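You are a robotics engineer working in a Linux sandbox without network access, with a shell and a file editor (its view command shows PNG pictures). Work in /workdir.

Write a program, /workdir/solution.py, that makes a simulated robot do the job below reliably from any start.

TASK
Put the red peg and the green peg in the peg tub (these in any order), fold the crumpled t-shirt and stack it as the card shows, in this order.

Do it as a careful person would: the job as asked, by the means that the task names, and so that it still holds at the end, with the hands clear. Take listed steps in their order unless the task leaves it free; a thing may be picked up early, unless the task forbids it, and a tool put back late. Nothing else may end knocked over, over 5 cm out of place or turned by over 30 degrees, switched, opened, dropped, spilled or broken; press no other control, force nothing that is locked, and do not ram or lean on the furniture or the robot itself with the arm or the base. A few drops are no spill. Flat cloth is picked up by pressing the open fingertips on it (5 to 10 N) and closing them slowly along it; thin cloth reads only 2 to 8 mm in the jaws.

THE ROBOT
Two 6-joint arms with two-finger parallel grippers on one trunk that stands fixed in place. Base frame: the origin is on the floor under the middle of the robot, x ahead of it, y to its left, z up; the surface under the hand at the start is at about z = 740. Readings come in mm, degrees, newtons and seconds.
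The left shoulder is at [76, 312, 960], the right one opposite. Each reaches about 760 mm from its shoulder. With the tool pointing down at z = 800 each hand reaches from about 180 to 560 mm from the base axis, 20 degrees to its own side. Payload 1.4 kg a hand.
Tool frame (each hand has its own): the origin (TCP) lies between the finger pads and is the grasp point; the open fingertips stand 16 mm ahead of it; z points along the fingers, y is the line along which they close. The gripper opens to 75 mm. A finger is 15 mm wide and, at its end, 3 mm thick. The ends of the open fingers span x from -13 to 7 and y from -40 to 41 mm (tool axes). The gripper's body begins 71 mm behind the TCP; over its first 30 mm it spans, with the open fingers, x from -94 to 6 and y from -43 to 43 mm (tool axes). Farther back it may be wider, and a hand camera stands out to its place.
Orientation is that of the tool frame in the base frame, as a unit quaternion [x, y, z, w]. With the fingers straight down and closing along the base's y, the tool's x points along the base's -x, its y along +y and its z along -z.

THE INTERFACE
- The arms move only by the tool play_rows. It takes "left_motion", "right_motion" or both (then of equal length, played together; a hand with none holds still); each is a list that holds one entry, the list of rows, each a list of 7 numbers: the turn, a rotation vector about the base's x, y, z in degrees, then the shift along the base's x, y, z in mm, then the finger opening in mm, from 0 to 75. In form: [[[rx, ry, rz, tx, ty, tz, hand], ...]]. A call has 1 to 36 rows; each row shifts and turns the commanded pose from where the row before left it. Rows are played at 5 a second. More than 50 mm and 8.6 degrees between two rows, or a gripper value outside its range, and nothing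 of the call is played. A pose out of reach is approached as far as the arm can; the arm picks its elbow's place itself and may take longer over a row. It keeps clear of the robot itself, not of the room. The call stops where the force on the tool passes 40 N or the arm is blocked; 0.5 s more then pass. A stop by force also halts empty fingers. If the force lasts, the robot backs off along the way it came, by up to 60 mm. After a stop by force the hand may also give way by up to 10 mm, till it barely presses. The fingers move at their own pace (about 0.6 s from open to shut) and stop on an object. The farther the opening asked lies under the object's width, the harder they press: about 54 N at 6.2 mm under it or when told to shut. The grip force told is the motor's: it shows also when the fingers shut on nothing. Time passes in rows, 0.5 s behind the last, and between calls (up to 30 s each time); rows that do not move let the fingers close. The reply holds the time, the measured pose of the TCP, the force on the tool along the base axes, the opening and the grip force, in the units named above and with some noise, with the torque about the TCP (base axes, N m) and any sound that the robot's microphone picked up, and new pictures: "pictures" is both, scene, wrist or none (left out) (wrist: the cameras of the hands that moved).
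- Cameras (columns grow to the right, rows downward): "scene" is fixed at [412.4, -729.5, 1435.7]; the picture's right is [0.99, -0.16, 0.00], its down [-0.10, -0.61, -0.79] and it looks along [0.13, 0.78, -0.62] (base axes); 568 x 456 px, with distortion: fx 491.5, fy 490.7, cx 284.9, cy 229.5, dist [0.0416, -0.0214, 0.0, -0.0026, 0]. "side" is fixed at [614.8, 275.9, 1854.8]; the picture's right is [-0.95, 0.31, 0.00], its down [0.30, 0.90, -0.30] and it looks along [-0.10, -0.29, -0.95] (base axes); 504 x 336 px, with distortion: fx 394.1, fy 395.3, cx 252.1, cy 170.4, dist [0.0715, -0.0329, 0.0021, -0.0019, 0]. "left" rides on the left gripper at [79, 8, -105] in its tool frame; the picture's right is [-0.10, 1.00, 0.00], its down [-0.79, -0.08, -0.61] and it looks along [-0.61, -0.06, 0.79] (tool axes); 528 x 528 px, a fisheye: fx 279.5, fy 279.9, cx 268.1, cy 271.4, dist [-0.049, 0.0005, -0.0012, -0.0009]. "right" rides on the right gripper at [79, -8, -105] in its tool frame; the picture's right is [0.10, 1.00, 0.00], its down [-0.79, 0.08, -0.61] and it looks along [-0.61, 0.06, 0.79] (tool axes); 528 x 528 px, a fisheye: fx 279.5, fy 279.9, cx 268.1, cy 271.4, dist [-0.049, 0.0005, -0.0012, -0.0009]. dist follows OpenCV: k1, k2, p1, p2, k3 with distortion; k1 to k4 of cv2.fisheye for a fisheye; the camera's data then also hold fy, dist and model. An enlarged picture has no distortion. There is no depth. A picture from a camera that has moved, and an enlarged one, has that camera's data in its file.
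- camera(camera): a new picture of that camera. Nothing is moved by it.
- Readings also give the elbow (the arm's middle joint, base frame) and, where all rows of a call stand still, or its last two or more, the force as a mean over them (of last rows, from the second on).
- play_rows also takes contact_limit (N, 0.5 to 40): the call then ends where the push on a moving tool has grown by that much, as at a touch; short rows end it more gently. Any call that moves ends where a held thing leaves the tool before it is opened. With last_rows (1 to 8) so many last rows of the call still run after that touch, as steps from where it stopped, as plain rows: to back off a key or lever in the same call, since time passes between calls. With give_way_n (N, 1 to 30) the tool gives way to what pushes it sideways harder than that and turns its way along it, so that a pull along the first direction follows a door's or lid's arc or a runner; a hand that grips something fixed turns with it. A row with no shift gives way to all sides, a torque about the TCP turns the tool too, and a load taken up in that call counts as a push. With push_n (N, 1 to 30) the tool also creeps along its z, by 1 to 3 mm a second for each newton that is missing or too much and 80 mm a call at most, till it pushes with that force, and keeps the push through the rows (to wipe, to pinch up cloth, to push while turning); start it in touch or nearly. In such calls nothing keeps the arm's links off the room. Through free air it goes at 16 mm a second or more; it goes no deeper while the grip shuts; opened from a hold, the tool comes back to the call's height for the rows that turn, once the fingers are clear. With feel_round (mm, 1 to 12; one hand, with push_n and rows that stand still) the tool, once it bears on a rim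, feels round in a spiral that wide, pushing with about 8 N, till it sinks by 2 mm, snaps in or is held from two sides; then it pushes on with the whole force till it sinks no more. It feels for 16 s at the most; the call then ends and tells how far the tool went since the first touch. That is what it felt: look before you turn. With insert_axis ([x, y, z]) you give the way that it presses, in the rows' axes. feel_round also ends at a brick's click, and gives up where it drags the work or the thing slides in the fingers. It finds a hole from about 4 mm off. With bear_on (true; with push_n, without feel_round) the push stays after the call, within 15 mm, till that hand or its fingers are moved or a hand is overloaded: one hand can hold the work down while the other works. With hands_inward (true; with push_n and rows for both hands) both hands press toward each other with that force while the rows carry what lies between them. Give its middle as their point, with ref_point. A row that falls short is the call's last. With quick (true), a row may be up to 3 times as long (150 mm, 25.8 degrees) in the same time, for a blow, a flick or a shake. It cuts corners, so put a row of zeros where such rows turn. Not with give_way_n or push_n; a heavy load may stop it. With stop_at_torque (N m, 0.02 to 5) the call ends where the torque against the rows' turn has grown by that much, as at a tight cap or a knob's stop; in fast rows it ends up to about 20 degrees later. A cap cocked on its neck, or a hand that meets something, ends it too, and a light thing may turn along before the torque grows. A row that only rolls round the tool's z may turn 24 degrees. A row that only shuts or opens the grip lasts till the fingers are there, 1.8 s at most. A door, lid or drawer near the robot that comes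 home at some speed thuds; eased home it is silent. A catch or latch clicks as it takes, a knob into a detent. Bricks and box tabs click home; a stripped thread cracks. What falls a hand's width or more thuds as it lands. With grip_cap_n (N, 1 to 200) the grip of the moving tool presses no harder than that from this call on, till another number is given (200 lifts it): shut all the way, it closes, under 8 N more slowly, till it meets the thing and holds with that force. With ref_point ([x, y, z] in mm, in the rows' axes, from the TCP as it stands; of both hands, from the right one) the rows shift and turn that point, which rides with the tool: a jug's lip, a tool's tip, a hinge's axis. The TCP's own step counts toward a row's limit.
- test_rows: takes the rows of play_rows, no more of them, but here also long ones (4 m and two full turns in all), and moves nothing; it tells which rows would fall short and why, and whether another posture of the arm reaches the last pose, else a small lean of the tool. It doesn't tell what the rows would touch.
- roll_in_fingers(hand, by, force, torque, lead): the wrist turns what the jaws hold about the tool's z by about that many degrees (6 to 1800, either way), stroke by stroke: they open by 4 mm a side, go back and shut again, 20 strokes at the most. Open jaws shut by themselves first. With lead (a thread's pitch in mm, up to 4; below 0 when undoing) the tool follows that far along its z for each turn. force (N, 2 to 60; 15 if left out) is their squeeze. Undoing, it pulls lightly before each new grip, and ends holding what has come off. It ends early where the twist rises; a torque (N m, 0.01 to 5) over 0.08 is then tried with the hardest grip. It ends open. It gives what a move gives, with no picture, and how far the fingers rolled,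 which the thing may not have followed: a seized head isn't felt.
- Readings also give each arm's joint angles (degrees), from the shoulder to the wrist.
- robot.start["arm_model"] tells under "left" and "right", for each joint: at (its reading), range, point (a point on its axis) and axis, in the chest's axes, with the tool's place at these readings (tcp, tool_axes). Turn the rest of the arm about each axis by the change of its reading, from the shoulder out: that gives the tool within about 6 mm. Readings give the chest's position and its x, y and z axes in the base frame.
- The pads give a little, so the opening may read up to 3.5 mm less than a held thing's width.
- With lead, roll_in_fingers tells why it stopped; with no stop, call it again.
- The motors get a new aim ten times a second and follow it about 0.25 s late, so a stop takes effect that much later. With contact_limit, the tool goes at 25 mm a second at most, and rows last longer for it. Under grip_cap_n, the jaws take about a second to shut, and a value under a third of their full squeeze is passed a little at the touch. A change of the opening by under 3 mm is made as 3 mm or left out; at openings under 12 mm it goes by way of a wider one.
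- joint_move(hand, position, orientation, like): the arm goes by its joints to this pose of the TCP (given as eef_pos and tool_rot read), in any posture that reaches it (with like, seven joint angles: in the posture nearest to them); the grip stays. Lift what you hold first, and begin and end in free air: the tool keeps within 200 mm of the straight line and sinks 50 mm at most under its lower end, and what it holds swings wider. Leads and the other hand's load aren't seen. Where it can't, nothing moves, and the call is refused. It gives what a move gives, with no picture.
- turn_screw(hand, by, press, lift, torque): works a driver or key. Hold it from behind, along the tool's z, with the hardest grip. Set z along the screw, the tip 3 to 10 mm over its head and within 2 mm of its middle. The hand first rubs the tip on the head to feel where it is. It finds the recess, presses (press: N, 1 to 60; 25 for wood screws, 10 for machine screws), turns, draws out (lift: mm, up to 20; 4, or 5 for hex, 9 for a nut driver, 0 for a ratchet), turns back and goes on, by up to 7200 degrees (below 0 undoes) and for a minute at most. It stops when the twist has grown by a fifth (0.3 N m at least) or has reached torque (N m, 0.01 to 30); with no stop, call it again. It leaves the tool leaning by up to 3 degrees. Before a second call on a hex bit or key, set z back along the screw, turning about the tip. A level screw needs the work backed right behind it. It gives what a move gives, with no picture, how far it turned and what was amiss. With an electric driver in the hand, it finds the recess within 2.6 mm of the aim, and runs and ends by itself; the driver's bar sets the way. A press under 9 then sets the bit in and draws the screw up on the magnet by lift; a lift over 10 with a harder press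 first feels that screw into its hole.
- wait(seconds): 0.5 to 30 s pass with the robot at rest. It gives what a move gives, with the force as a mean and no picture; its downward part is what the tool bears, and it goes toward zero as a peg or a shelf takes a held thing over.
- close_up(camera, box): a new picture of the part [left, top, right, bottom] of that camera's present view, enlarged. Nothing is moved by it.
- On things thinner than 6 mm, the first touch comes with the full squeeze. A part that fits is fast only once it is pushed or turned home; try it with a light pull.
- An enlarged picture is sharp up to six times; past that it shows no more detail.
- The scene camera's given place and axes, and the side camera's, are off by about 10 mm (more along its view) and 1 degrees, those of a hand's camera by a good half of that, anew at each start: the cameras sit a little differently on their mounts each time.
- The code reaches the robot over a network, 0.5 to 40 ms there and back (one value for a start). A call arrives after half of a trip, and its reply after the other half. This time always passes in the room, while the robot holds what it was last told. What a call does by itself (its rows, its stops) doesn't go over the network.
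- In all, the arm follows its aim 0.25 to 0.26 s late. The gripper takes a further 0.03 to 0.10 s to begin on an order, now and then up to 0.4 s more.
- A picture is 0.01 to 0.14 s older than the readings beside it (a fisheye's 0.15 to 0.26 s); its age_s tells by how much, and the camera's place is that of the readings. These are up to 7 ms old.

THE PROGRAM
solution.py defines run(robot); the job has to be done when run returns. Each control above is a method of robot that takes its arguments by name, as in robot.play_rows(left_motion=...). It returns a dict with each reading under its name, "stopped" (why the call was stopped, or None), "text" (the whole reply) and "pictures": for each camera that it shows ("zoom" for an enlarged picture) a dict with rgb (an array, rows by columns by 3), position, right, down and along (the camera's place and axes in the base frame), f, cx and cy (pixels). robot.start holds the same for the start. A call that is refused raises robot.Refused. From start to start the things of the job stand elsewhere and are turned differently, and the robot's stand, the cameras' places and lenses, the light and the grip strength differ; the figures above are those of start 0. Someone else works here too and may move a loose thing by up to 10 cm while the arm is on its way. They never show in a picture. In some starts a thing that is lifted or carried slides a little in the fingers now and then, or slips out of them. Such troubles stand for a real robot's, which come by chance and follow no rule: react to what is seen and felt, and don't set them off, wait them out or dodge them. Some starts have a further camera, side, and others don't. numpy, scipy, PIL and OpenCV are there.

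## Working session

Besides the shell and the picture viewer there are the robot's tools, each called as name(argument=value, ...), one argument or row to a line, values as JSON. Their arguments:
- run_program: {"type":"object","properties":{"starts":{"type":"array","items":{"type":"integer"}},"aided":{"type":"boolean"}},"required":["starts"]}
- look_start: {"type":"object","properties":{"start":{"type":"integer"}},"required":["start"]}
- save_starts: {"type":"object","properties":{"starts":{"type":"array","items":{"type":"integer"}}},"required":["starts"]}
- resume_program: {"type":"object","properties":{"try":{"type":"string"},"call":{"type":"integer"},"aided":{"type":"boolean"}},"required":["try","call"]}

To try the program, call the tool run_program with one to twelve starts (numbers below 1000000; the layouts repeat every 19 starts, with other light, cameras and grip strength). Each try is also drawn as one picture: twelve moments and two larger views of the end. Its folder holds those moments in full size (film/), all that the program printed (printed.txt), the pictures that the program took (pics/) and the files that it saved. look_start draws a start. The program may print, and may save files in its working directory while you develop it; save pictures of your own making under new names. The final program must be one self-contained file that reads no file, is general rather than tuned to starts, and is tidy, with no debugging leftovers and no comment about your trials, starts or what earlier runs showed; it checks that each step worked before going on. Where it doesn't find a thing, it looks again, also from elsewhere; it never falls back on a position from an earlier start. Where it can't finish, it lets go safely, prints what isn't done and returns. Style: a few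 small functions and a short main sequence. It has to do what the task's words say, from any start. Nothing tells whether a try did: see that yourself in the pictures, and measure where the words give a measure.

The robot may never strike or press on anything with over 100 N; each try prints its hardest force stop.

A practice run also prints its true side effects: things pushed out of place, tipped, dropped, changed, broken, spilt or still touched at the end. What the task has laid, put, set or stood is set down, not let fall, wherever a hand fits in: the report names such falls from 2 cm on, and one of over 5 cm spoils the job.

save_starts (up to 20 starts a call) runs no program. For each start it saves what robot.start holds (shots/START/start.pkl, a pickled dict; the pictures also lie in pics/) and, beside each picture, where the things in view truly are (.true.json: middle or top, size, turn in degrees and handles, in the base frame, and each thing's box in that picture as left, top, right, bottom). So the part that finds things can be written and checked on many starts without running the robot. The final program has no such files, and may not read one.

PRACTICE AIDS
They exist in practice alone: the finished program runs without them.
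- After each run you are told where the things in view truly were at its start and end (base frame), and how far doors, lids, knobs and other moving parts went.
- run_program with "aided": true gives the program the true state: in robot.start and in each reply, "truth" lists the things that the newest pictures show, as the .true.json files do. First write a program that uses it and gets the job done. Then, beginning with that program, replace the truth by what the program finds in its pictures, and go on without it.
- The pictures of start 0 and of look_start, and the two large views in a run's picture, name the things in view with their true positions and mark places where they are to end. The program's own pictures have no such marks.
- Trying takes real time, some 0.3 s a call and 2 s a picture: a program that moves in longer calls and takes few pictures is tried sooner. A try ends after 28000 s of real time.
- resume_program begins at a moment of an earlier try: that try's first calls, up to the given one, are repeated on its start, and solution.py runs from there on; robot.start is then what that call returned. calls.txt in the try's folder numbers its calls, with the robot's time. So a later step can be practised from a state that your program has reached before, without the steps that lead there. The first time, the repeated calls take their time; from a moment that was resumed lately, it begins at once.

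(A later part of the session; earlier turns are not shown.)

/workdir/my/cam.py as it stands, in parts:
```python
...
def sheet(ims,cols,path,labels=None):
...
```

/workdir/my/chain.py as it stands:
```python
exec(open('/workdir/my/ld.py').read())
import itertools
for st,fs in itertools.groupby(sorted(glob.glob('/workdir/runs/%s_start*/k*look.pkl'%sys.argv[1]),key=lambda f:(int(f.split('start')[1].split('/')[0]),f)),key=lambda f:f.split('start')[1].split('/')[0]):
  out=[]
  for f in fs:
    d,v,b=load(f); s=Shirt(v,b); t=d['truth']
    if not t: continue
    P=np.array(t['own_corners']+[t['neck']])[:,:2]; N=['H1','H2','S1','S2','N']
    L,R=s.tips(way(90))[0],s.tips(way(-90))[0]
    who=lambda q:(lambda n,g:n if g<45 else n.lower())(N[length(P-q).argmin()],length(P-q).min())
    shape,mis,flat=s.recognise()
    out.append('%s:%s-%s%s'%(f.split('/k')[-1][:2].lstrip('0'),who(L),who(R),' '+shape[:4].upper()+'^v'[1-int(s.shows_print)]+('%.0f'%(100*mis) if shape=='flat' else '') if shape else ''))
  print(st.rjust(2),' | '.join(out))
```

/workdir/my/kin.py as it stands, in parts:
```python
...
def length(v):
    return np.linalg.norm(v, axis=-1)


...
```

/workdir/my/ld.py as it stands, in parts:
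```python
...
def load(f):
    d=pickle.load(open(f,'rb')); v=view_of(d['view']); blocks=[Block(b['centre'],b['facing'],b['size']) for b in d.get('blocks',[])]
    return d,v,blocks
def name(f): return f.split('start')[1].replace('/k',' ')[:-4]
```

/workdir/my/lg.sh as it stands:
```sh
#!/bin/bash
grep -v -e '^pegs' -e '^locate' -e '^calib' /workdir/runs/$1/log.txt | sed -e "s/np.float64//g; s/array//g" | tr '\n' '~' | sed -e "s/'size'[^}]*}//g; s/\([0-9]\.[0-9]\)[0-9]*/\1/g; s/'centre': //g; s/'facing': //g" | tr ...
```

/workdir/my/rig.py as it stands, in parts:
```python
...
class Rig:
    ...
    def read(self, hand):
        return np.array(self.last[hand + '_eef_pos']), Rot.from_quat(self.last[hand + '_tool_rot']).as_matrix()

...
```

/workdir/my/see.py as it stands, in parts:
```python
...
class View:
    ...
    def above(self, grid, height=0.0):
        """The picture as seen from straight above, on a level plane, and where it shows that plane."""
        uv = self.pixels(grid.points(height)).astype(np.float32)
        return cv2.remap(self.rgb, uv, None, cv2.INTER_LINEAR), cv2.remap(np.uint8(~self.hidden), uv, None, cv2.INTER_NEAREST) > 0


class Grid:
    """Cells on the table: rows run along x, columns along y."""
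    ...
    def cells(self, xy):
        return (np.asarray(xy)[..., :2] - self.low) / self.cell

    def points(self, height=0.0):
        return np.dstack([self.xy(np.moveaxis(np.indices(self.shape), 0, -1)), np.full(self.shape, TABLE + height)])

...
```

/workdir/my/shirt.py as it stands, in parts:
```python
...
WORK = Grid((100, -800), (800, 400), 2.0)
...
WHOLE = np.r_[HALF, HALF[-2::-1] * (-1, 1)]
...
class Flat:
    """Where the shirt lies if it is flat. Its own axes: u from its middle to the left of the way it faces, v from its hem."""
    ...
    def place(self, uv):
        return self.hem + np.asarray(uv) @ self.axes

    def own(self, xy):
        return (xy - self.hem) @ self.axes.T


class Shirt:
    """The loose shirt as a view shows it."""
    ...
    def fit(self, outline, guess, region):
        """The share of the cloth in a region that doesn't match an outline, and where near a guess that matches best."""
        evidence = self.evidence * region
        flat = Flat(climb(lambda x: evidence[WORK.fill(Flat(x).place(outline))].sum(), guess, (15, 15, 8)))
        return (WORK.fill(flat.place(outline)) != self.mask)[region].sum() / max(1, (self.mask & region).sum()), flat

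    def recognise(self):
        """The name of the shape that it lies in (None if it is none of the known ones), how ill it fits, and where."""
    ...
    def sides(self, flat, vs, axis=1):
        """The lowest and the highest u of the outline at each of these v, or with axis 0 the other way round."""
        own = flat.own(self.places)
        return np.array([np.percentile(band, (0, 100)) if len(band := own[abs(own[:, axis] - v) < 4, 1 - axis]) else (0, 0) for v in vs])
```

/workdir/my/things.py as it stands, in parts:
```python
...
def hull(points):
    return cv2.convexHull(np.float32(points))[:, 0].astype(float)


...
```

View /workdir/my/a.png

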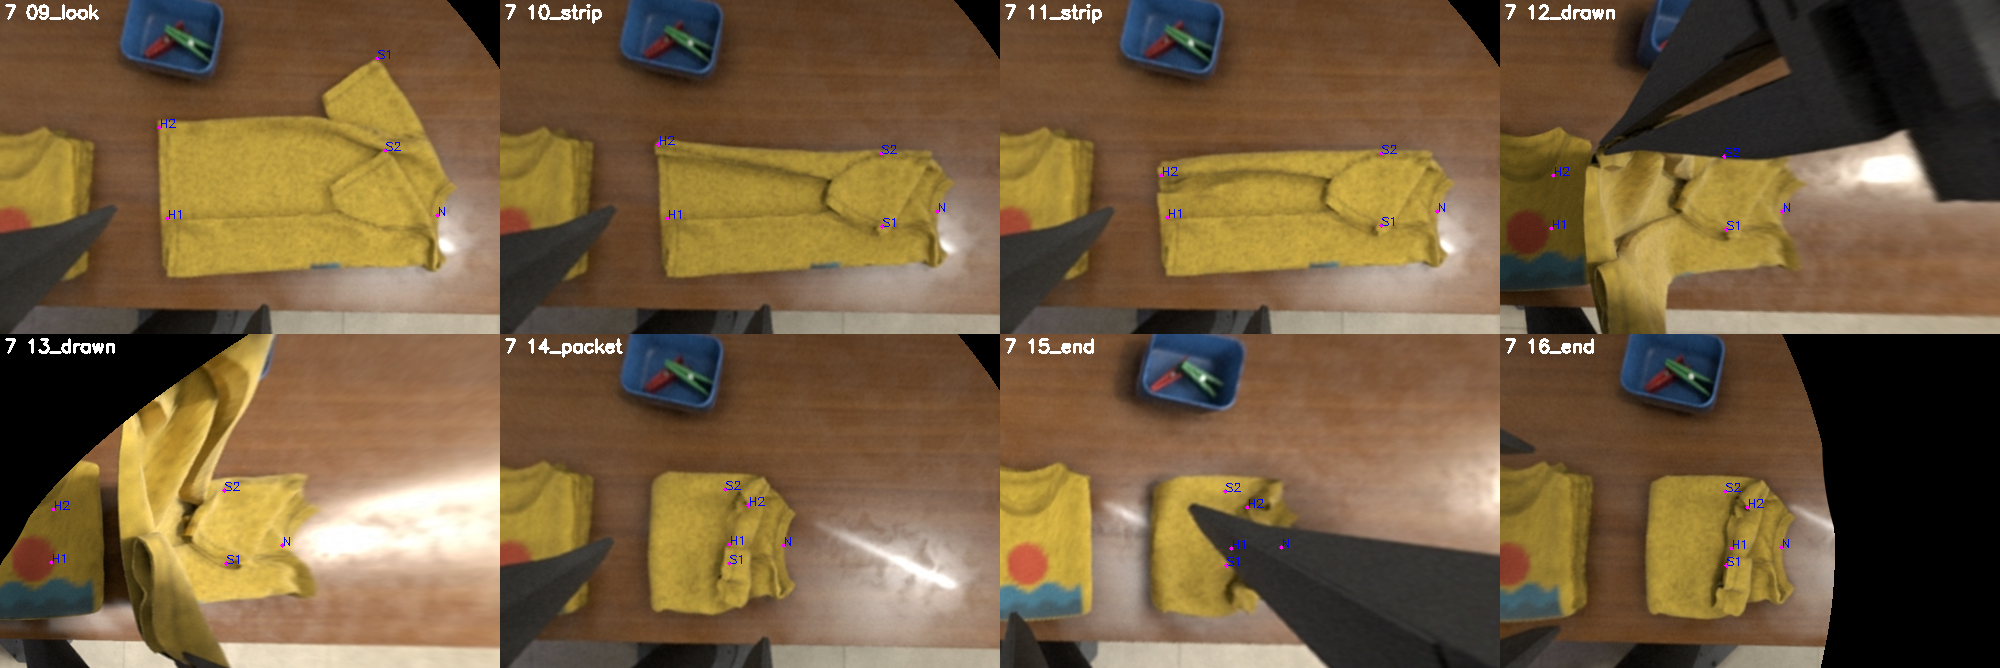

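```bash
cd /workdir; for s in 7 8; do my/lg.sh 036_start$s 260 | sed -n '/^half/,$p' | head -32; done
```

```text
half {'left': ([-60.6,  24. ]), 'right': ([78. ,  0.3])} 161 [ 317.2 -306.1  -88.2] [310.5 -12.3 -89.4] 1.3 10 211
  [288.0|1797] l [ 261 -196  771] e[0 0 6 0 0 0] F[ 1 -1  2] w2.4 f51 r [ 401 -217  768] e[1 1 2 0 0 0] F[0 1 1] w4.1 f40
  [289.5|1814] l [ 262 -194  817] e[ 1  2 -3  0  0  0] F[-1  2 -1] w34.3 f0 r [ 399 -219  817] e[-1  0 -4  0  0  0] F[-1  0 -2] w34.0 f0
  [291.2|1826] l [234 294 957] e[-1 -1 -3  1  0  0] F[ 0  0 -3] w74.8 f0
  [293.5|1829] l [233 294 957] e[-2 -1 -3  0  0  0] F[0 0 0] w74.8 f0 r [ 297 -217 1093] e[-2 -1  4  0 -1  0] F[-1 -2 -2] w75.1 f0
## 14 packet t=294.5 open 0.2 top 793.0 [[334, -195, 792], [393, -224, 784], [306, -195, 750], [416, -190, 751], [333, -276, 742]]
packet ((337.0, -181.9), (217.9, 223.9), 0.0)
  [296.1|1834] l [233   5 871] e[-4  0  1  0  0  0] F[-2  2  0] w51.7 f0 r [461 -95 880] e[  2  -2 -10   0   0   1] F[-6 -2 -2] w52.0 f0
  [297.0|1836] l [244 -94 824] e[-3  0  4  0  0  0] F[-1  5  1] w51.7 f0 r [421 -94 819] e[ 3 -2 -2  0  0  0] F[ 7  2 -1] w52.0 f0
pinch {'left': ([246.7, -94.7, 740. ,  48. ,   8. ,  -6. ,  52. ]), 'right': ([419.3, -92.7, 740. , 110. ,  24. ,   0. ,  52. ])}
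  [298.5|1845] l [244 -96 766] e[-3 -1 24 -1  0  0] F[ 2 -5  1] w51.7 f0 r [422 -93 757] e[ 3  0 15  0  0  0] F[-1 -1  2] w52.0 f0 left hand out of reach, approached as far as the arm can: row 5 (row 5: the arm would meet the robot's body; short by 7.0 mm and 
  [300.0|1860] l [247 -93 792] e[  3   3 -10   1   0   0] F[ 2 -7 -2] w39.8 f0 r [417 -94 787] e[-5 -1 -6  0  1  0] F[-1 -1 -1] w40.1 f0
pinch {'left': ([251., -99., 740.,  48.,   8.,  -6.,  64.]), 'right': ([415., -97., 740., 110.,  24.,   0.,  64.])}
  [301.3|1870] l [251 -99 759] e[ 1  0 17  0  0  0] F[-1  0  1] w64.3 f0 r [413 -96 755] e[-1  1 13  0  0  0] F[1 1 1] w63.6 f0 left hand out of reach, approached as far as the arm can: row 4 (row 4: the arm would meet the robot's body; short by 9.0 mm and 0.0
  [302.6|1885] l [253 -96 789] e[ 2  3 -6  0  0  0] F[ 2 -4 -2] w40.5 f0 r [408 -98 785] e[-5 -2 -6  0  1  0] F[-1  0 -2] w39.4 f0
pinch {'left': ([ 255.2, -103.2,  740. ,   48. ,    8. ,   -6. ,   75. ]), 'right': ([ 410.8, -101.2,  740. ,  110. ,   24. ,    0. ,   75. ])}
  [303.7|1896] l [ 252 -102  754] e[-2  1 12  1  1  0] F[ 0 -1  0] w74.8 f0 r [413 -98 760] e[ 3  4 18  0 -1  0] F[-2 -1  5] w74.5 f0 left hand out of reach, approached as far as the arm can: row 3 (row 3: the arm would meet the robot's body; short by 4.0 mm a
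  [305.2|1914] l [ 256 -101  810] e[ 3  2 -4  0  0  0] F[-2  4 -1] w39.8 f0 r [ 406 -102  808] e[ -7  -4 -13   0   2   0] F[ 0 -1 -1] w40.5 f0
  [306.8|1923] l [238 296 961] e[4 2 1 0 0 0] F[ 0 -1 -2] w74.8 f0 r [ 276 -457  952] e[-4 -8 -8  1 -1  0] F[ 2 -2  1] w75.1 f0
  [308.7|1924] r [ 276 -457  952] e[-4 -8 -8  1 -1  0] F[-1  0 -1] w75.1 f0 l [ 339  114 1110] e[5 4 0 1 1 1] F[-2  4 -5] w74.8 f0
## 15 end t=309.7 open 0.2 top 794.0 [[328, -198, 793], [390, -222, 784], [302, -191, 749], [414, -189, 751], [330, -274, 742]]
  [311.5|1930] l [240 299 961] e[ 5  4  1 -1  0  0] F[4 0 2] w74.8 f0 r [ 276 -457  952] e[-4 -8 -8  1 -1  0] F[-1 -1  0] w75.1 f0
  [313.0|1933] r [ 353 -124 1030] e[ -3  -3 -10   0   1  -1] F[-4 -4 -4] w75.1 f0
## 16 end t=314.0 open 0.2 top 794.0 [[328, -198, 793], [390, -222, 784], [302, -191, 749], [414, -189, 751], [330, -274, 742]]
  [315.7|1938] l [239 299 960] e[4 5 0 0 0 0] F[1 0 0] w74.8 f0 r [ 279 -455  953] e[-1 -6 -8  1  0  0] F[-2  1 -2] w75.1 f0
[{'name': 'red peg', [584.0, -98.0, 751.0], , {'name': 'peg tub', 'top': [585.0, -115.0, 744.0], , {'name': 'green peg', [579.0, -134.0, 762.0], , {'name': 'yellow t-shirt', [340.0, -168.0, 753.0], 'corners': [[428.0, -84.0, 763.0], [241.0, -87.0, 756.0], [260
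half {'left': ([-68.3,  26.6]), 'right': ([85.9,  8.4])} 157 [ 321.1 -302.   -90.4] [304.  -17.9 -84.9] 1.5 8 207
  [314.5|2204] l [ 260 -196  766] e[1 0 2 0 0 0] F[ 4 -9  0] w1.8 f57 r [ 414 -199  766] e[1 2 1 0 0 0] F[0 0 2] w3.1 f57
  [316.1|2227] l [ 260 -193  815] e[ 1  3 -5  0  0  0] F[ 1  2 -2] w33.9 f0 r [ 412 -201  816] e[-1  0 -4  0  0  0] F[ 5  1 -2] w33.9 f0
  [317.8|2234] l [235 297 955] e[ 1  2 -5  1  0  0] F[-2  0 -3] w74.5 f0
  [320.3|2237] l [235 298 955] e[ 1  3 -5  1  0  0] F[ 1  0 -1] w74.5 f0 r [ 296 -215 1089] e[-4  0  0  0  0  0] F[2 1 4] w74.9 f0
## 15 packet t=321.4 open 0.2 top 793.0 [[346, -226, 763], [400, -192, 784], [326, -183, 753], [418, -225, 745], [349, -283, 742]]
packet ((345.0, -182.0), (240.0, 218.0), 90.0)
  [322.9|2243] l [242  16 873] e[1 4 3 0 0 0] F[-3  5 -1] w51.4 f0 r [466 -77 878] e[  1   2 -12   0   0   0] F[-6 -2 -3] w52.1 f0
  [323.8|2244] l [253 -86 823] e[3 3 3 0 0 0] F[-2  6 -1] w51.4 f0 r [425 -80 815] e[ 0 -1 -5  0  1  0] F[3 2 0] w52.1 f0
pinch {'left': ([250.7, -88.7, 740. ,  48. ,   8. ,  -6. ,  52. ]), 'right': ([425.3, -78.7, 740. , 110. ,  24. ,   0. ,  52. ])}
  [325.2|2255] l [253 -90 761] e[ 3 -2 19  0  0  0] F[0 0 0] w51.4 f0 r [427 -77 754] e[ 2  2 12  0 -1  0] F[-1 -1  5] w52.1 f0 left hand out of reach, approached as far as the arm can: row 4 (row 4: the arm would meet the robot's body; short by 11.0 mm and 0.
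  [326.5|2272] l [251 -86 788] e[-2  4 -9  1  0  0] F[ 2 -3  0] w39.5 f0 r [420 -81 771] e[ -6  -3 -19  -1   2   0] F[ 0  0 -2] w39.9 f0
pinch {'left': ([255., -93., 740.,  48.,   8.,  -6.,  64.]), 'right': ([421., -83., 740., 110.,  24.,   0.,  64.])}
  [327.6|2284] l [255 -93 762] e[ 0  0 20  0  0  0] F[0 0 1] w63.7 f0 r [420 -82 750] e[0 1 8 0 0 0] F[-1  0  6] w64.0 f0 left hand out of reach, approached as far as the arm can: row 3 (row 3: the arm would meet the robot's body; short by 8.0 mm and 0.0 degre
  [329.0|2298] l [252 -88 788] e[ -3   4 -10   1   0   0] F[ 3 -6 -1] w39.5 f0 r [412 -87 773] e[ -7  -5 -13  -1   1   0] F[ 0  0 -1] w40.2 f0
pinch {'left': ([259.2, -97.2, 740. ,  48. ,   8. ,  -6. ,  75. ]), 'right': ([416.8, -87.2, 740. , 110. ,  24. ,   0. ,  75. ])}
  [330.1|2307] l [254 -97 758] e[-5  0 16  0  1  0] F[ 0 -1  1] w74.5 f0 r [421 -89 752] e[ 5 -1 10  0 -1  0] F[-3 -2  2] w74.9 f0 left hand out of reach, approached as far as the arm can: row 3 (row 3: the arm would meet the robot's body; short by 9.0 mm and 
  [331.6|2319] l [256 -93 814] e[ 2  4 -4  0  0  0] F[ 0 -2 -2] w39.5 f0 r [411 -93 800] e[ -9  -4 -12  -1   2   0] F[-1  0 -1] w39.9 f0
  [333.3|2326] l [236 298 956] e[ 1  3 -4  0  0  0] F[2 0 1] w74.9 f0 r [ 272 -447  954] e[-7  2 -6  1 -1  0] F[ 4 -4  2] w74.9 f0
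  [335.0|2328] r [ 272 -448  954] e[-8  1 -6  1 -1  0] F[-1  0  0] w74.9 f0 l [ 340  115 1108] e[ 5  4 -1  0  1  0] F[-3  3 -5] w74.9 f0
## 16 end t=336.0 open 0.2 top 792.0 [[348, -220, 755], [399, -194, 782], [330, -177, 753], [422, -222, 745], [351, -279, 742]]
  [338.0|2333] l [238 297 959] e[ 3  2 -1  0  0  0] F[3 0 2] w74.9 f0 r [ 272 -447  954] e[-8  2 -6  1 -1  0] F[ 0 -1  0] w74.9 f0
  [339.5|2335] r [ 298  -22 1034] e[-4  0 -6  0  1  0] F[-2 -1 -2] w74.9 f0
## 17 end t=340.5 open 0.2 top 792.0 [[348, -220, 755], [399, -194, 782], [330, -177, 753], [422, -222, 745], [351, -279, 742]]
  [342.2|2341] l [237 297 959] e[ 2  2 -1  0  0  0] F[0 0 0] w74.9 f0 r [ 270 -453  947] e[ -9  -4 -13   1   0   1] F[-3  0 -1] w74.9 f0
[{'name': 'red peg', [660.0, 164.0, 751.0], , {'name': 'peg tub', 'top': [655.0, 145.0, 744.0], , {'name': 'green peg', [653.0, 136.0, 751.0], , {'name': 'yellow t-shirt', [358.0, -160.0, 753.0], 'corners': [[442.0, -67.0, 752.0], [257.0, -71.0, 754.0], [295.0
```

```bash
cd /workdir; cat my/ld.py; cat my/see.py
```

```text
import sys,glob,pickle,re
log=lambda *a:None
exec(''.join(open(f'/workdir/my/{n}.py').read() for n in ('kin','see','things','shirt')))
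sys.path.insert(0,'/workdir/my'); import cam
np.set_printoptions(suppress=True,linewidth=200,precision=2)
def view_of(d):
    v=View.__new__(View); vars(v).update(d); return v
def load(f):
    d=pickle.load(open(f,'rb')); v=view_of(d['view']); blocks=[Block(b['centre'],b['facing'],b['size']) for b in d.get('blocks',[])]
    return d,v,blocks
def name(f): return f.split('start')[1].replace('/k',' ')[:-4]


# ---------------------------------------------------------------- cameras

class View:
    """A picture and the pose of its camera."""

    def __init__(self, picture, hidden=None):
        self.rgb, self.place = picture['rgb'], np.array(picture['position'], float)
        self.axes = np.array([picture[k] for k in ('right', 'down', 'along')], float)
        self.focal = np.array([picture['f'], picture.get('fy', picture['f'])])
        self.centre = np.array([picture['cx'], picture['cy']])
        self.dist = np.array(picture.get('dist', np.zeros(4)))
        self.fisheye = picture.get('model') == 'fisheye'
        self.hidden = np.zeros(self.rgb.shape[:2], bool) if hidden is None else hidden

    def pixels(self, points):
        d = (points - self.place) @ self.axes.T
        r = np.hypot(d[..., 0], d[..., 1]) + 1e-9
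        angle = np.arctan2(r, d[..., 2])
        t = angle if self.fisheye else np.tan(np.minimum(angle, 1.0))
        t = t * (1 + t * t * (self.dist[0] + t * t * self.dist[1]))
        return np.where((angle < (1.04 if self.fisheye else 0.85))[..., None], d[..., :2] * (t / r)[..., None] * self.focal + self.centre, -99)

    def rays(self, pixels):
        """Directions of pixels in the camera's own axes."""
        p = (pixels - self.centre) / self.focal
        t = r = np.linalg.norm(p, axis=-1, keepdims=True)
        for _ in range(6):
            t = r / (1 + t * t * (self.dist[0] + t * t * self.dist[1]))
        angle = t if self.fisheye else np.arctan(t)
        return np.concatenate([unit(p) * np.sin(angle), np.cos(angle)], -1)

    def toward(self, xy):
        """The direction of a place on the table, in the camera's own axes."""
        return unit(at(xy, 0) - self.place) @ self.axes.T

    def above(self, grid, height=0.0):
        """The picture as seen from straight above, on a level plane, and where it shows that plane."""
        uv = self.pixels(grid.points(height)).astype(np.float32)
        return cv2.remap(self.rgb, uv, None, cv2.INTER_LINEAR), cv2.remap(np.uint8(~self.hidden), uv, None, cv2.INTER_NEAREST) > 0


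class Grid:
    """Cells on the table: rows run along x, columns along y."""

    def __init__(self, low, high, cell):
        self.low, self.cell = np.array(low, float), cell
        self.shape = tuple(np.ceil((np.array(high) - self.low) / cell).astype(int))

    def xy(self, cells):
        return self.low + np.asarray(cells) * self.cell

    def cells(self, xy):
        return (np.asarray(xy)[..., :2] - self.low) / self.cell

    def points(self, height=0.0):
        return np.dstack([self.xy(np.moveaxis(np.indices(self.shape), 0, -1)), np.full(self.shape, TABLE + height)])

    def fill(self, polygon):
        return cv2.fillPoly(np.zeros(self.shape, np.uint8), [np.int32(16 * self.cells(polygon)[:, ::-1])], 1, shift=4) > 0


def colours(rgb):
    """Masks of the colours that matter."""
    hue, sat, val = np.moveaxis(cv2.cvtColor(cv2.GaussianBlur(rgb, (0, 0), 0.7).astype(np.float32) / 255, cv2.COLOR_RGB2HSV), -1, 0)
    masks = {name: ((hue - low) % 360 < high - low) & (sat > pure) & (val > 0.1) for name, (low, high, pure) in HUES.items()}
    return {**masks, 'cloth': masks['yellow'] | masks['red'] | masks['teal'], 'grey': (sat < 0.3) | (val < 0.15), 'dark': (sat < 0.3) & (val < 0.4)}


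def finger_mask(views):
    """The pixels of a hand's camera that show its own gripper: dark and colourless in every view."""
    rgb = np.array([cv2.GaussianBlur(v.rgb, (0, 0), 0.8) for v in views], float)
    chroma = np.sort(rgb.max(-1) - rgb.min(-1), axis=0)[-2:].mean(0)
    parts, _ = ndimage.label(ndimage.binary_opening(chroma < 0.4 * np.median(chroma[120:220, 150:380])))
    return (parts > 0) & np.isin(parts, parts[344, 150:390])


def finger_tips(mask):
    """The pixels of the two fingertips."""
    tips = []
    for left in (150, 290):
        parts, _ = ndimage.label(mask[200:345, left:left + 100])
        part = np.argwhere(parts == np.bincount(parts[-1][parts[-1] > 0]).argmax())
        tips.append(part[part[:, 0] <= part[:, 0].min() + 2].mean(0)[::-1] + [left, 199])
    return np.array(tips)


def grain(view):
    """The table's grain as seen from above, and the places where a whole patch of it shows."""
    rgb, seen = view.above(MAP)
    near = length(MAP.points() - view.place) < 2.2 * (view.place[2] - TABLE)
    wood = np.float32(ndimage.minimum_filter(seen & near & (ndimage.uniform_filter(np.float32(colours(rgb)['wood']), 3) > 0.5), 7))
    grey = np.log(rgb[..., :2].sum(-1, dtype=np.float32) + 20)
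    fine, broad = (cv2.GaussianBlur(grey * wood, (0, 0), s) / (cv2.GaussianBlur(wood, (0, 0), s) + 1e-6) for s in (0.9, 5))
    return (fine - broad) * wood, ndimage.uniform_filter(wood, 2 * PATCH + 1) > 0.85


def shifts(one, other, reach, most):
    """Patches of grain that two views share: their cells in each, and how sure each direction is."""
    found, edge = [], PATCH + reach
    shared = np.argwhere((one[1] & other[1])[edge:-edge:18, edge:-edge:18]) * 18 + edge
    for r, c in shared[::1 + len(shared) // most]:
        patch = one[0][r - PATCH:r + PATCH + 1, c - PATCH:c + PATCH + 1]
        score = cv2.matchTemplate(other[0][r - edge:r + edge + 1, c - edge:c + edge + 1], patch, cv2.TM_CCOEFF_NORMED)
        i, j = np.unravel_index(score.argmax(), score.shape)
        if score[i, j] > 0.6 and 0 < i < 2 * reach and 0 < j < 2 * reach:
            s = score[i - 1:i + 2, j - 1:j + 2]
            twist = (s[0, 2] + s[2, 0] - s[0, 0] - s[2, 2]) / 4
            sharp = np.array([[2 * s[1, 1] - s[0, 1] - s[2, 1], twist], [twist, 2 * s[1, 1] - s[1, 0] - s[1, 2]]]) + 0.002 * np.eye(2)
            if np.linalg.det(sharp) > 0:
                step = np.linalg.solve(sharp, [s[2, 1] - s[0, 1], s[1, 2] - s[1, 0]]).clip(-2, 2) / 2
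                found.append(((r, c), (r + i - reach + step[0], c + j - reach + step[1]), np.linalg.cholesky(sharp / np.trace(sharp))))
    return found


def mounted(hand, pose, picture, errors):
    """The true place and axes of a hand's camera; errors: of the joints, then of the camera's mount."""
    pos, rot = bent(hand, *pose, errors)
    axes = np.array([picture[k] for k in ('right', 'down', 'along')]) @ pose[1]
    return (pos + rot @ (pose[1].T @ (picture['position'] - pose[0]) + errors[9:12]),
            axes @ (rot @ turn(errors[6:9])).T)


def soft(gaps, scale):
    """Residuals that grow ever more slowly beyond the scale, so that false matches do little harm."""
    size = length(gaps)[:, None] + 1e-9
    return (gaps / size * scale * np.sqrt(np.log1p((size / scale) ** 2))).ravel()


def calibrate(shots, hidden, tips):
    """The errors of both arms that make all shots (hand, pose, picture) agree on the table's grain, and the views."""
    hands = [shot[0] for shot in shots]
    views = [View(picture, hidden[hand]) for hand, _, picture in shots]
    spread = np.r_[ERROR_SPREAD, ERROR_SPREAD, np.tile(PLAY_SPREAD, len(shots))]

    def errors(x):
        return dict(zip(BASE, (x * spread)[:24].reshape(2, 12)))

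    def cameras(x):
        play = np.pad((x * spread)[24:].reshape(-1, 6), ((0, 0), (0, 6)))
        return map(np.array, zip(*[mounted(*shot, errors(x)[shot[0]] + p) for shot, p in zip(shots, play)]))

    def misses(x, which, rays, weights, scale):
        places, axes = cameras(x)
        d = np.einsum('npi,npij->npj', rays, axes[which])
        far = (TABLE - places[which][..., 2]) / d[..., 2]
        hits = (places[which] + d * far[..., None])[..., :2]
        out = [x, soft(np.einsum('ni,nij->nj', hits[:, 0] - hits[:, 1], weights) * (300 / far.mean(1))[:, None], scale)]
        for hand in BASE:
            k = hands.index(hand)
            place, seen = mounted(*shots[k], np.r_[np.zeros(6), errors(x)[hand][6:]])
            pos, rot = shots[k][1]
            out.append(500 * (unit(pos + FINGERTIPS @ rot.T - place) @ seen.T - views[k].rays(tips[hand])).ravel())
        return np.concatenate(out)

    x = np.zeros(len(spread))
    for reach, scales in ((22, (10, 3)), (10, (3,)), (5, (1.5,))):
        grains = [grain(view) for view in views]
        pairs = [((i, j), [views[i].toward(MAP.xy(a)), views[j].toward(MAP.xy(b))], weight)
                 for i in range(len(views)) for j in range(i) for a, b, weight in shifts(grains[i], grains[j], reach, 50)]
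        for scale in scales:
            x = optimize.least_squares(misses, x, args=(*map(np.array, zip(*pairs)), scale), max_nfev=5).x
        for view, place, axes in zip(views, *cameras(x)):
            view.place, view.axes = place, axes
        log('calib', len(pairs), round(np.median(np.abs(misses(x, *map(np.array, zip(*pairs)), 100)[len(x):])), 2))  # dev
    return errors(x), views


def chart(views):
    """The grain of the whole table, put together from several views."""
    grains = [grain(view) for view in views]
    weights = np.array([(fine != 0) / length(MAP.points() - view.place) ** 4 for view, (fine, _) in zip(views, grains)])
    whole = (weights * [fine for fine, _ in grains]).sum(0) / (weights.sum(0) + 1e-20)
    return np.float32(whole), ndimage.uniform_filter(np.float32(whole != 0), 2 * PATCH + 1) > 0.85


def locate(shot, hidden, errors, table):
    """The view of a shot, with the play of the joints taken out by matching it to the table's grain."""
    pose = lambda x: mounted(*shot, errors + np.r_[x * PLAY_SPREAD, np.zeros(6)])

    def misses(x, rays, places, weights, scale):
        place, axes = pose(x)
        d = rays @ axes
        return np.r_[x, soft(np.einsum('ni,nij->nj', (place + d * (TABLE - place[2]) / d[:, 2:])[:, :2] - places, weights), scale)]

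    view, x = View(shot[2], hidden), np.zeros(6)
    view.place, view.axes = pose(x)
    for reach, scales in ((24, (15, 5)), (7, (4, 1.5))):
        found = [(view.toward(MAP.xy(a)), MAP.xy(b), weight) for a, b, weight in shifts(grain(view), table, reach, 90)]
        for scale in scales if len(found) >= 8 else ():
            x = optimize.least_squares(misses, x, args=(*map(np.array, zip(*found)), scale), max_nfev=6).x
        view.place, view.axes = pose(x)
        log('locate', len(found), np.round(x * PLAY_SPREAD, 1), found and round(np.median(np.abs(misses(x, *map(np.array, zip(*found)), 100)[6:])), 2))  # dev
    return view


MAP = Grid((60, -800), (860, 700), 2.0)
PATCH = 16
FINGERTIPS = np.array([[3.0, -39.5, 16.0], [3.0, 39.5, 16.0]])
ERROR_SPREAD = np.array([2, 2, 2, 2, 2, 3, 0.6, 0.6, 0.6, 5, 5, 5])
PLAY_SPREAD = np.array([0.4, 0.5, 0.8, 2, 2, 2])
HUES = {'red': (-15, 15, 0.45), 'wood': (15, 35, 0.25), 'yellow': (35, 70, 0.42), 'green': (80, 165, 0.25), 'teal': (170, 206, 0.25), 'blue': (206, 240, 0.4)}
```

```bash
cd /workdir; cat > /tmp/t.py <<'E'
exec(open('/workdir/my/ld.py').read())
ims=[]
for s,k in ((7,12),(8,13),(0,11)):
    d,v,b=load(glob.glob(f'runs/036_start{s}/k{k}_*')[0])
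    sh=Shirt(v,b)
    rgb,seen=v.above(WORK,3)
    im=rgb.copy(); im[sh.mask]=im[sh.mask]//2+np.uint8([0,0,120]); im[~seen]//=3
    ims.append(np.ascontiguousarray(im[::-1,::-1]))
    print(s,sh.area,d['state']['aim'])
cam.sheet(ims,3,'/workdir/my/a.png',['a','b','c'])
E
python3 /tmp/t.py
```

```text
7 42524.0 {'left': array([ 245.61,   44.13,  910.  , -120.  ,   18.  ,   10.  ,    0.  ]), 'right': array([383.43,  72.14, 910.  , -68.  ,  -6.  ,   0.  ,   0.  ])}
8 49996.0 {'left': array([ 255.43,   43.98,  910.  , -120.  ,   18.  ,   10.  ,    0.  ]), 'right': array([409.82,  60.96, 910.  , -68.  ,  -6.  ,   0.  ,   0.  ])}
0 59740.0 {'left': array([ 268.1,   86.6,  910. , -120. ,   18. ,   10. ,    0. ]), 'right': array([450.71,  42.43, 910.  , -68.  ,  -6.  ,   0.  ,   0.  ])}
```

View /workdir/my/a.png

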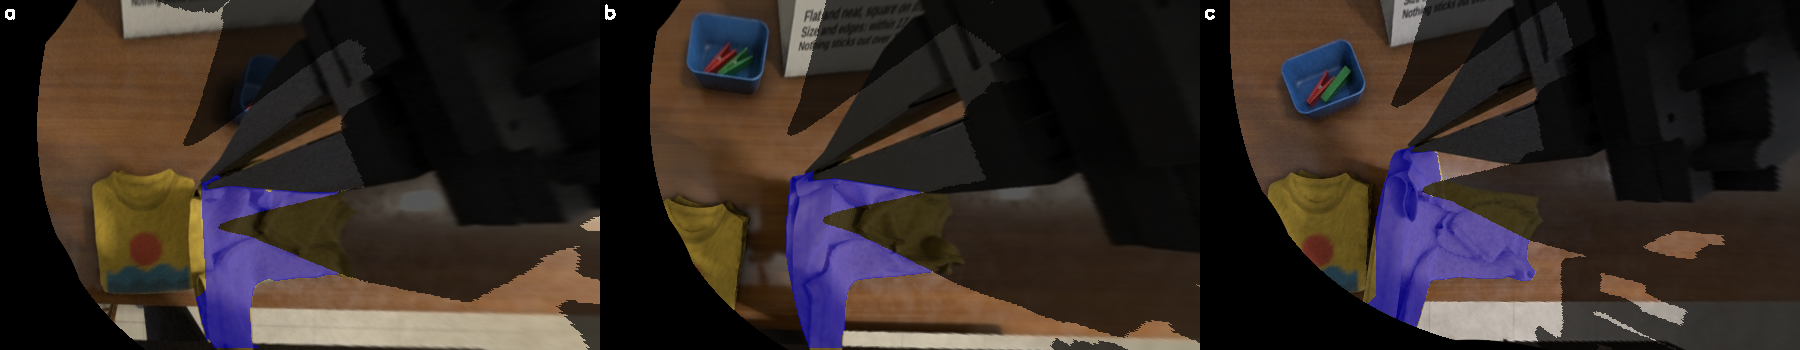

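```bash
cd /workdir; cat > /tmp/t.py <<'E'
exec(open('/workdir/my/ld.py').read())
for s,k0,ks,fx in ((7,11,(12,13),(317.2,-306.1,-88.2)),(8,12,(13,14),(321.1,-302,-90.4)),(0,10,(11,12),(307.7,-328.4,-99.1))):
    d0,v0,b=load(glob.glob(f'runs/036_start{s}/k{k0}_*')[0]); strip=Shirt(v0,b); flat=Flat(np.array(fx))
    outline=flat.own(hull(strip.places)); n0=flat.own(np.array(d0['truth']['neck'][:2]))
    for k in ks:
        d,v,b=load(glob.glob(f'runs/036_start{s}/k{k}_*')[0]); v.hidden[:]=False
        sh=Shirt(v,b); beyond=WORK.points()[...,1]<d['state']['aim']['right'][1]-210
        m,now=sh.fit(outline,flat.x-np.r_[225*flat.axes[1],0],beyond)
        print(s,k,round(m,3),now.x,now.place(n0)-d['truth']['neck'][:2])
E
python3 /tmp/t.py; python3 my/chain.py 036
```

```text
7 12 0.108 [307.24 -77.67 -85.4 ] [ 0.84 -2.56]
7 13 0.3 [ 327.72 -103.55  -88.64] [  9.97 -29.56]
8 13 0.119 [317.69 -84.73 -87.99] [-1.19 -2.22]
8 14 0.445 [ 328.35 -123.87  -86.55] [ 14.38 -40.9 ]
0 11 0.087 [329.05 -56.28 -98.61] [-1.98  6.94]
0 12 0.678 [ 401.01  -82.29 -131.52] [-34.09  24.09]
 0 1:n-h1 | 2:h1-S1 | 3:S2-S1 | 4:S1-S2 | 5:S1-S2 YOKE^ | 6:H1-s1 | 7:H1-S1 DIAG^ | 8:H1-n FLATv2
 1 1:h2-h1 | 2:h1-S1 | 3:H1-S1 | 4:H1-S1 DIAG^ | 5:H1-n FLATv2 | 6:h2-N | 7:S1-S2 | 8:S1-S2 YOKEv | 9:H1-n | 10:H1-S1 | 11:S2-S1 | 12:S2-S1 YOKEv
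 2 1:n-h1 | 2:h1-S1 | 3:H1-S1 | 4:H1-S1 DIAG^ | 5:H1-n FLATv2 | 6:H1-N FLAT^2 | 7:h2-s1 | 8:n-H2 | 9:S2-H2 | 10:S2-H2 | 11:S2-H2 MIRRv | 12:H2-S2
 3 1:h2-h1 | 2:h1-S1 | 3:S2-S1 | 4:S2-S1 YOKEv | 5:H2-S2 | 6:H2-S2 DIAGv | 7:H2-n FLAT^2 | 8:h1-n | 9:S2-S1 | 10:S2-S1 YOKEv | 11:H2-S2 | 12:H2-S2 DIAGv
 4 1:h2-s2 | 2:h1-S1 | 3:h1-S1 | 4:h1-S1 | 5:h1-s1 | 6:h1-s1 | 7:H1-n | 8:H1-s1 | 9:S2-S1 | 10:S2-S1 YOKEv | 11:H2-S2 | 12:H2-S2 DIAGv
 6 1:h2-h1 | 2:h1-S1 | 3:H1-S1 | 4:H1-S1 DIAG^ | 5:H1-n FLATv1 | 6:h2-N | 7:h2-n | 8:h2-n | 9:h2-S2 | 10:S1-S2 | 11:S1-S2 YOKE^ | 12:H1-n
 7 1:h2-h1 | 2:h1-S1 | 3:h1-S1 | 4:H1-S1 DIAG^ | 5:H1-n FLATv2 | 6:h2-n FLAT^5 | 7:H1-n FLATv1 | 8:H1-n FLAT^2 | 9:H2-n FLATv1
 8 1:h2-h1 | 2:h1-S1 | 3:S2-S1 | 4:S2-S1 YOKEv | 5:H2-S2 | 6:H2-S2 | 7:H2-S2 | 8:H2-S2 DIAGv | 9:H2-n FLAT^2 | 10:H2-n FLATv2
11 1:n-s2 | 2:h1-s1 | 3:H1-s1 | 4:H1-s1 | 5:H1-S1 | 6:H1-S1 DIAGv | 7:H1-n FLATv3
12 1:h2-h1 | 2:h1-S1 | 3:S2-S1 | 4:S2-S1 YOKEv | 5:H2-n | 6:H2-n | 7:H2-S2 | 8:H2-S2 DIAGv | 9:H2-n FLAT^3 | 10:h1-n FLAT^4 | 11:H2-N FLAT^2 | 12:H1-N
15 1:h2-h1 | 2:h1-S1 | 3:S2-S1 | 4:S2-S1 YOKEv | 5:H2-S2 | 6:H2-S2 DIAGv | 7:H2-N FLAT^1 | 8:h1-N FLATv7 | 9:H2-N FLAT^2 | 10:h1-n | 11:S2-S1 | 12:S2-S1 YOKEv
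17 1:h2-h1 | 2:h1-S1 | 3:S2-S1 | 4:H1-S1 | 5:S2-S1 | 6:H1-S1 | 7:S1-H1 | 8:S1-H1 MIRRv | 9:H1-S1 | 10:H1-S1 DIAGv | 11:H1-n FLATv1 | 12:H1-n FLAT^1
```

```bash
cd /workdir; cat > /tmp/t.py <<'E'
exec(open('/workdir/my/ld.py').read())
import os
ims=[];names=[]
G=Grid((180,-720),(640,-100),1.6)
for run in sorted(glob.glob('runs/036_start*')):
    fs=sorted(glob.glob(run+'/k*_look.pkl'))
    for f,g in zip(fs,fs[1:]):
        d,v,b=load(f); sh=Shirt(v,b); shape,m,flat=sh.recognise()
        if shape!='diagonal': continue
        N=np.array(d['truth']['neck'][:2]); p=flat.place((92, sh.sides(flat,[92],0)[0,1]))
        region=length(WORK.points()[...,:2]-flat.place((80,400)))<150
        m2,f2=sh.fit(WHOLE,flat.x,region); p2=f2.place((92, sh.sides(f2,[92],0)[0,1]))
        d2,v2,b2=load(g); s2=Shirt(v2,b2); sh2,mm,fl=s2.recognise()
        print(name(f),'m%.3f'%m,flat.x,'N own',flat.own(N).round(),'| m%.3f'%m2,f2.own(N).round(),'pinch in local',f2.own(p).round(),'dist',round(length(p-N)),'->',sh2,'%.3f'%mm,fl and s2.sides(fl,[20,60,200,340,380,400])[:,0].round(), fl and fl.own(np.array(d2['truth']['neck'][:2])).round())
        im=np.ascontiguousarray(v.above(G,3)[0][::-1,::-1]); px=lambda q:tuple(np.int32(np.array(G.shape)-1-G.cells(q))[::-1].tolist())
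        cv2.polylines(im,[np.array([px(q) for q in flat.place(WHOLE)])],True,(0,255,255),1); cv2.polylines(im,[np.array([px(q) for q in f2.place(WHOLE[3:10])])],False,(255,0,255),1)
        cv2.circle(im,px(N),3,(0,0,255),-1); cv2.circle(im,px(p),3,(255,255,255),-1)
        ims.append(im); names.append(name(f))
cam.sheet(ims,5,'/workdir/my/a.png',names)
E
python3 /tmp/t.py
```

```text
0 07_look m0.075 [ 261.03 -414.79  -47.23] N own [ -7. 428.] | m0.012 [  5. 425.] pinch in local [104. 414.] dist 99 -> flat 0.024 [-120. -114.  -89.  -71.  -64.  -64.] [  5. 413.]
1 04_look m0.036 [ 296.87 -395.59  -41.15] N own [ -3. 421.] | m0.013 [ -3. 424.] pinch in local [ 93. 419.] dist 95 -> flat 0.015 [-154. -147. -114.  -87.  -83.  -78.] [ -6. 413.]
11 06_look m0.045 [ 292.94 -390.51  -39.38] N own [-23. 415.] | m0.012 [ -9. 421.] pinch in local [105. 415.] dist 115 -> flat 0.026 [-115.  -98.  -94.  -92.  -90.  -79.] [-15. 405.]
12 08_look m0.031 [ 302.57 -395.88  -39.72] N own [ -1. 422.] | m0.012 [  7. 423.] pinch in local [100. 417.] dist 93 -> flat 0.029 [-126. -120.  -89.  -62.  -57.  -53.] [ 14. 413.]
15 06_look m0.056 [ 305.94 -384.11  -40.57] N own [ 11. 431.] | m0.018 [ 18. 427.] pinch in local [100. 416.] dist 82 -> flat 0.011 [-150. -140. -112.  -88.  -83.  -79.] [ -1. 432.]
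17 10_look m0.033 [ 298.86 -388.43  -42.68] N own [ -3. 431.] | m0.016 [  4. 432.] pinch in local [ 99. 413.] dist 97 -> flat 0.006 [-143. -131. -100.  -73.  -65.  -68.] [ 14. 416.]
2 04_look m0.040 [ 308.86 -400.96  -39.  ] N own [ -5. 420.] | m0.013 [ -2. 424.] pinch in local [ 94. 417.] dist 97 -> flat 0.016 [-153. -137.  -98.  -68.  -57.  -55.] [ 18. 421.]
3 06_look m0.032 [ 280.21 -393.03  -42.22] N own [  0. 424.] | m0.008 [  7. 425.] pinch in local [ 98. 418.] dist 92 -> flat 0.017 [-139. -128. -105.  -82.  -73.  -70.] [ -1. 413.]
6 04_look m0.037 [ 298.24 -402.75  -35.03] N own [ -4. 424.] | m0.014 [ 10. 425.] pinch in local [105. 412.] dist 96 -> flat 0.010 [-164. -144. -110.  -78.  -66.  -65.] [ 14. 414.]
7 04_look m0.052 [ 274.95 -361.08  -33.19] N own [  1. 426.] | m0.023 [ 12. 427.] pinch in local [103. 409.] dist 92 -> flat 0.020 [-162. -147. -112.  -83.  -82.  -80.] [  4. 405.]
8 08_look m0.032 [ 288.08 -390.13  -32.44] N own [  6. 434.] | m0.017 [ 22. 429.] pinch in local [107. 408.] dist 88 -> flat 0.018 [-132. -107.  -99.  -91.  -88.  -86.] [ -3. 412.]
```

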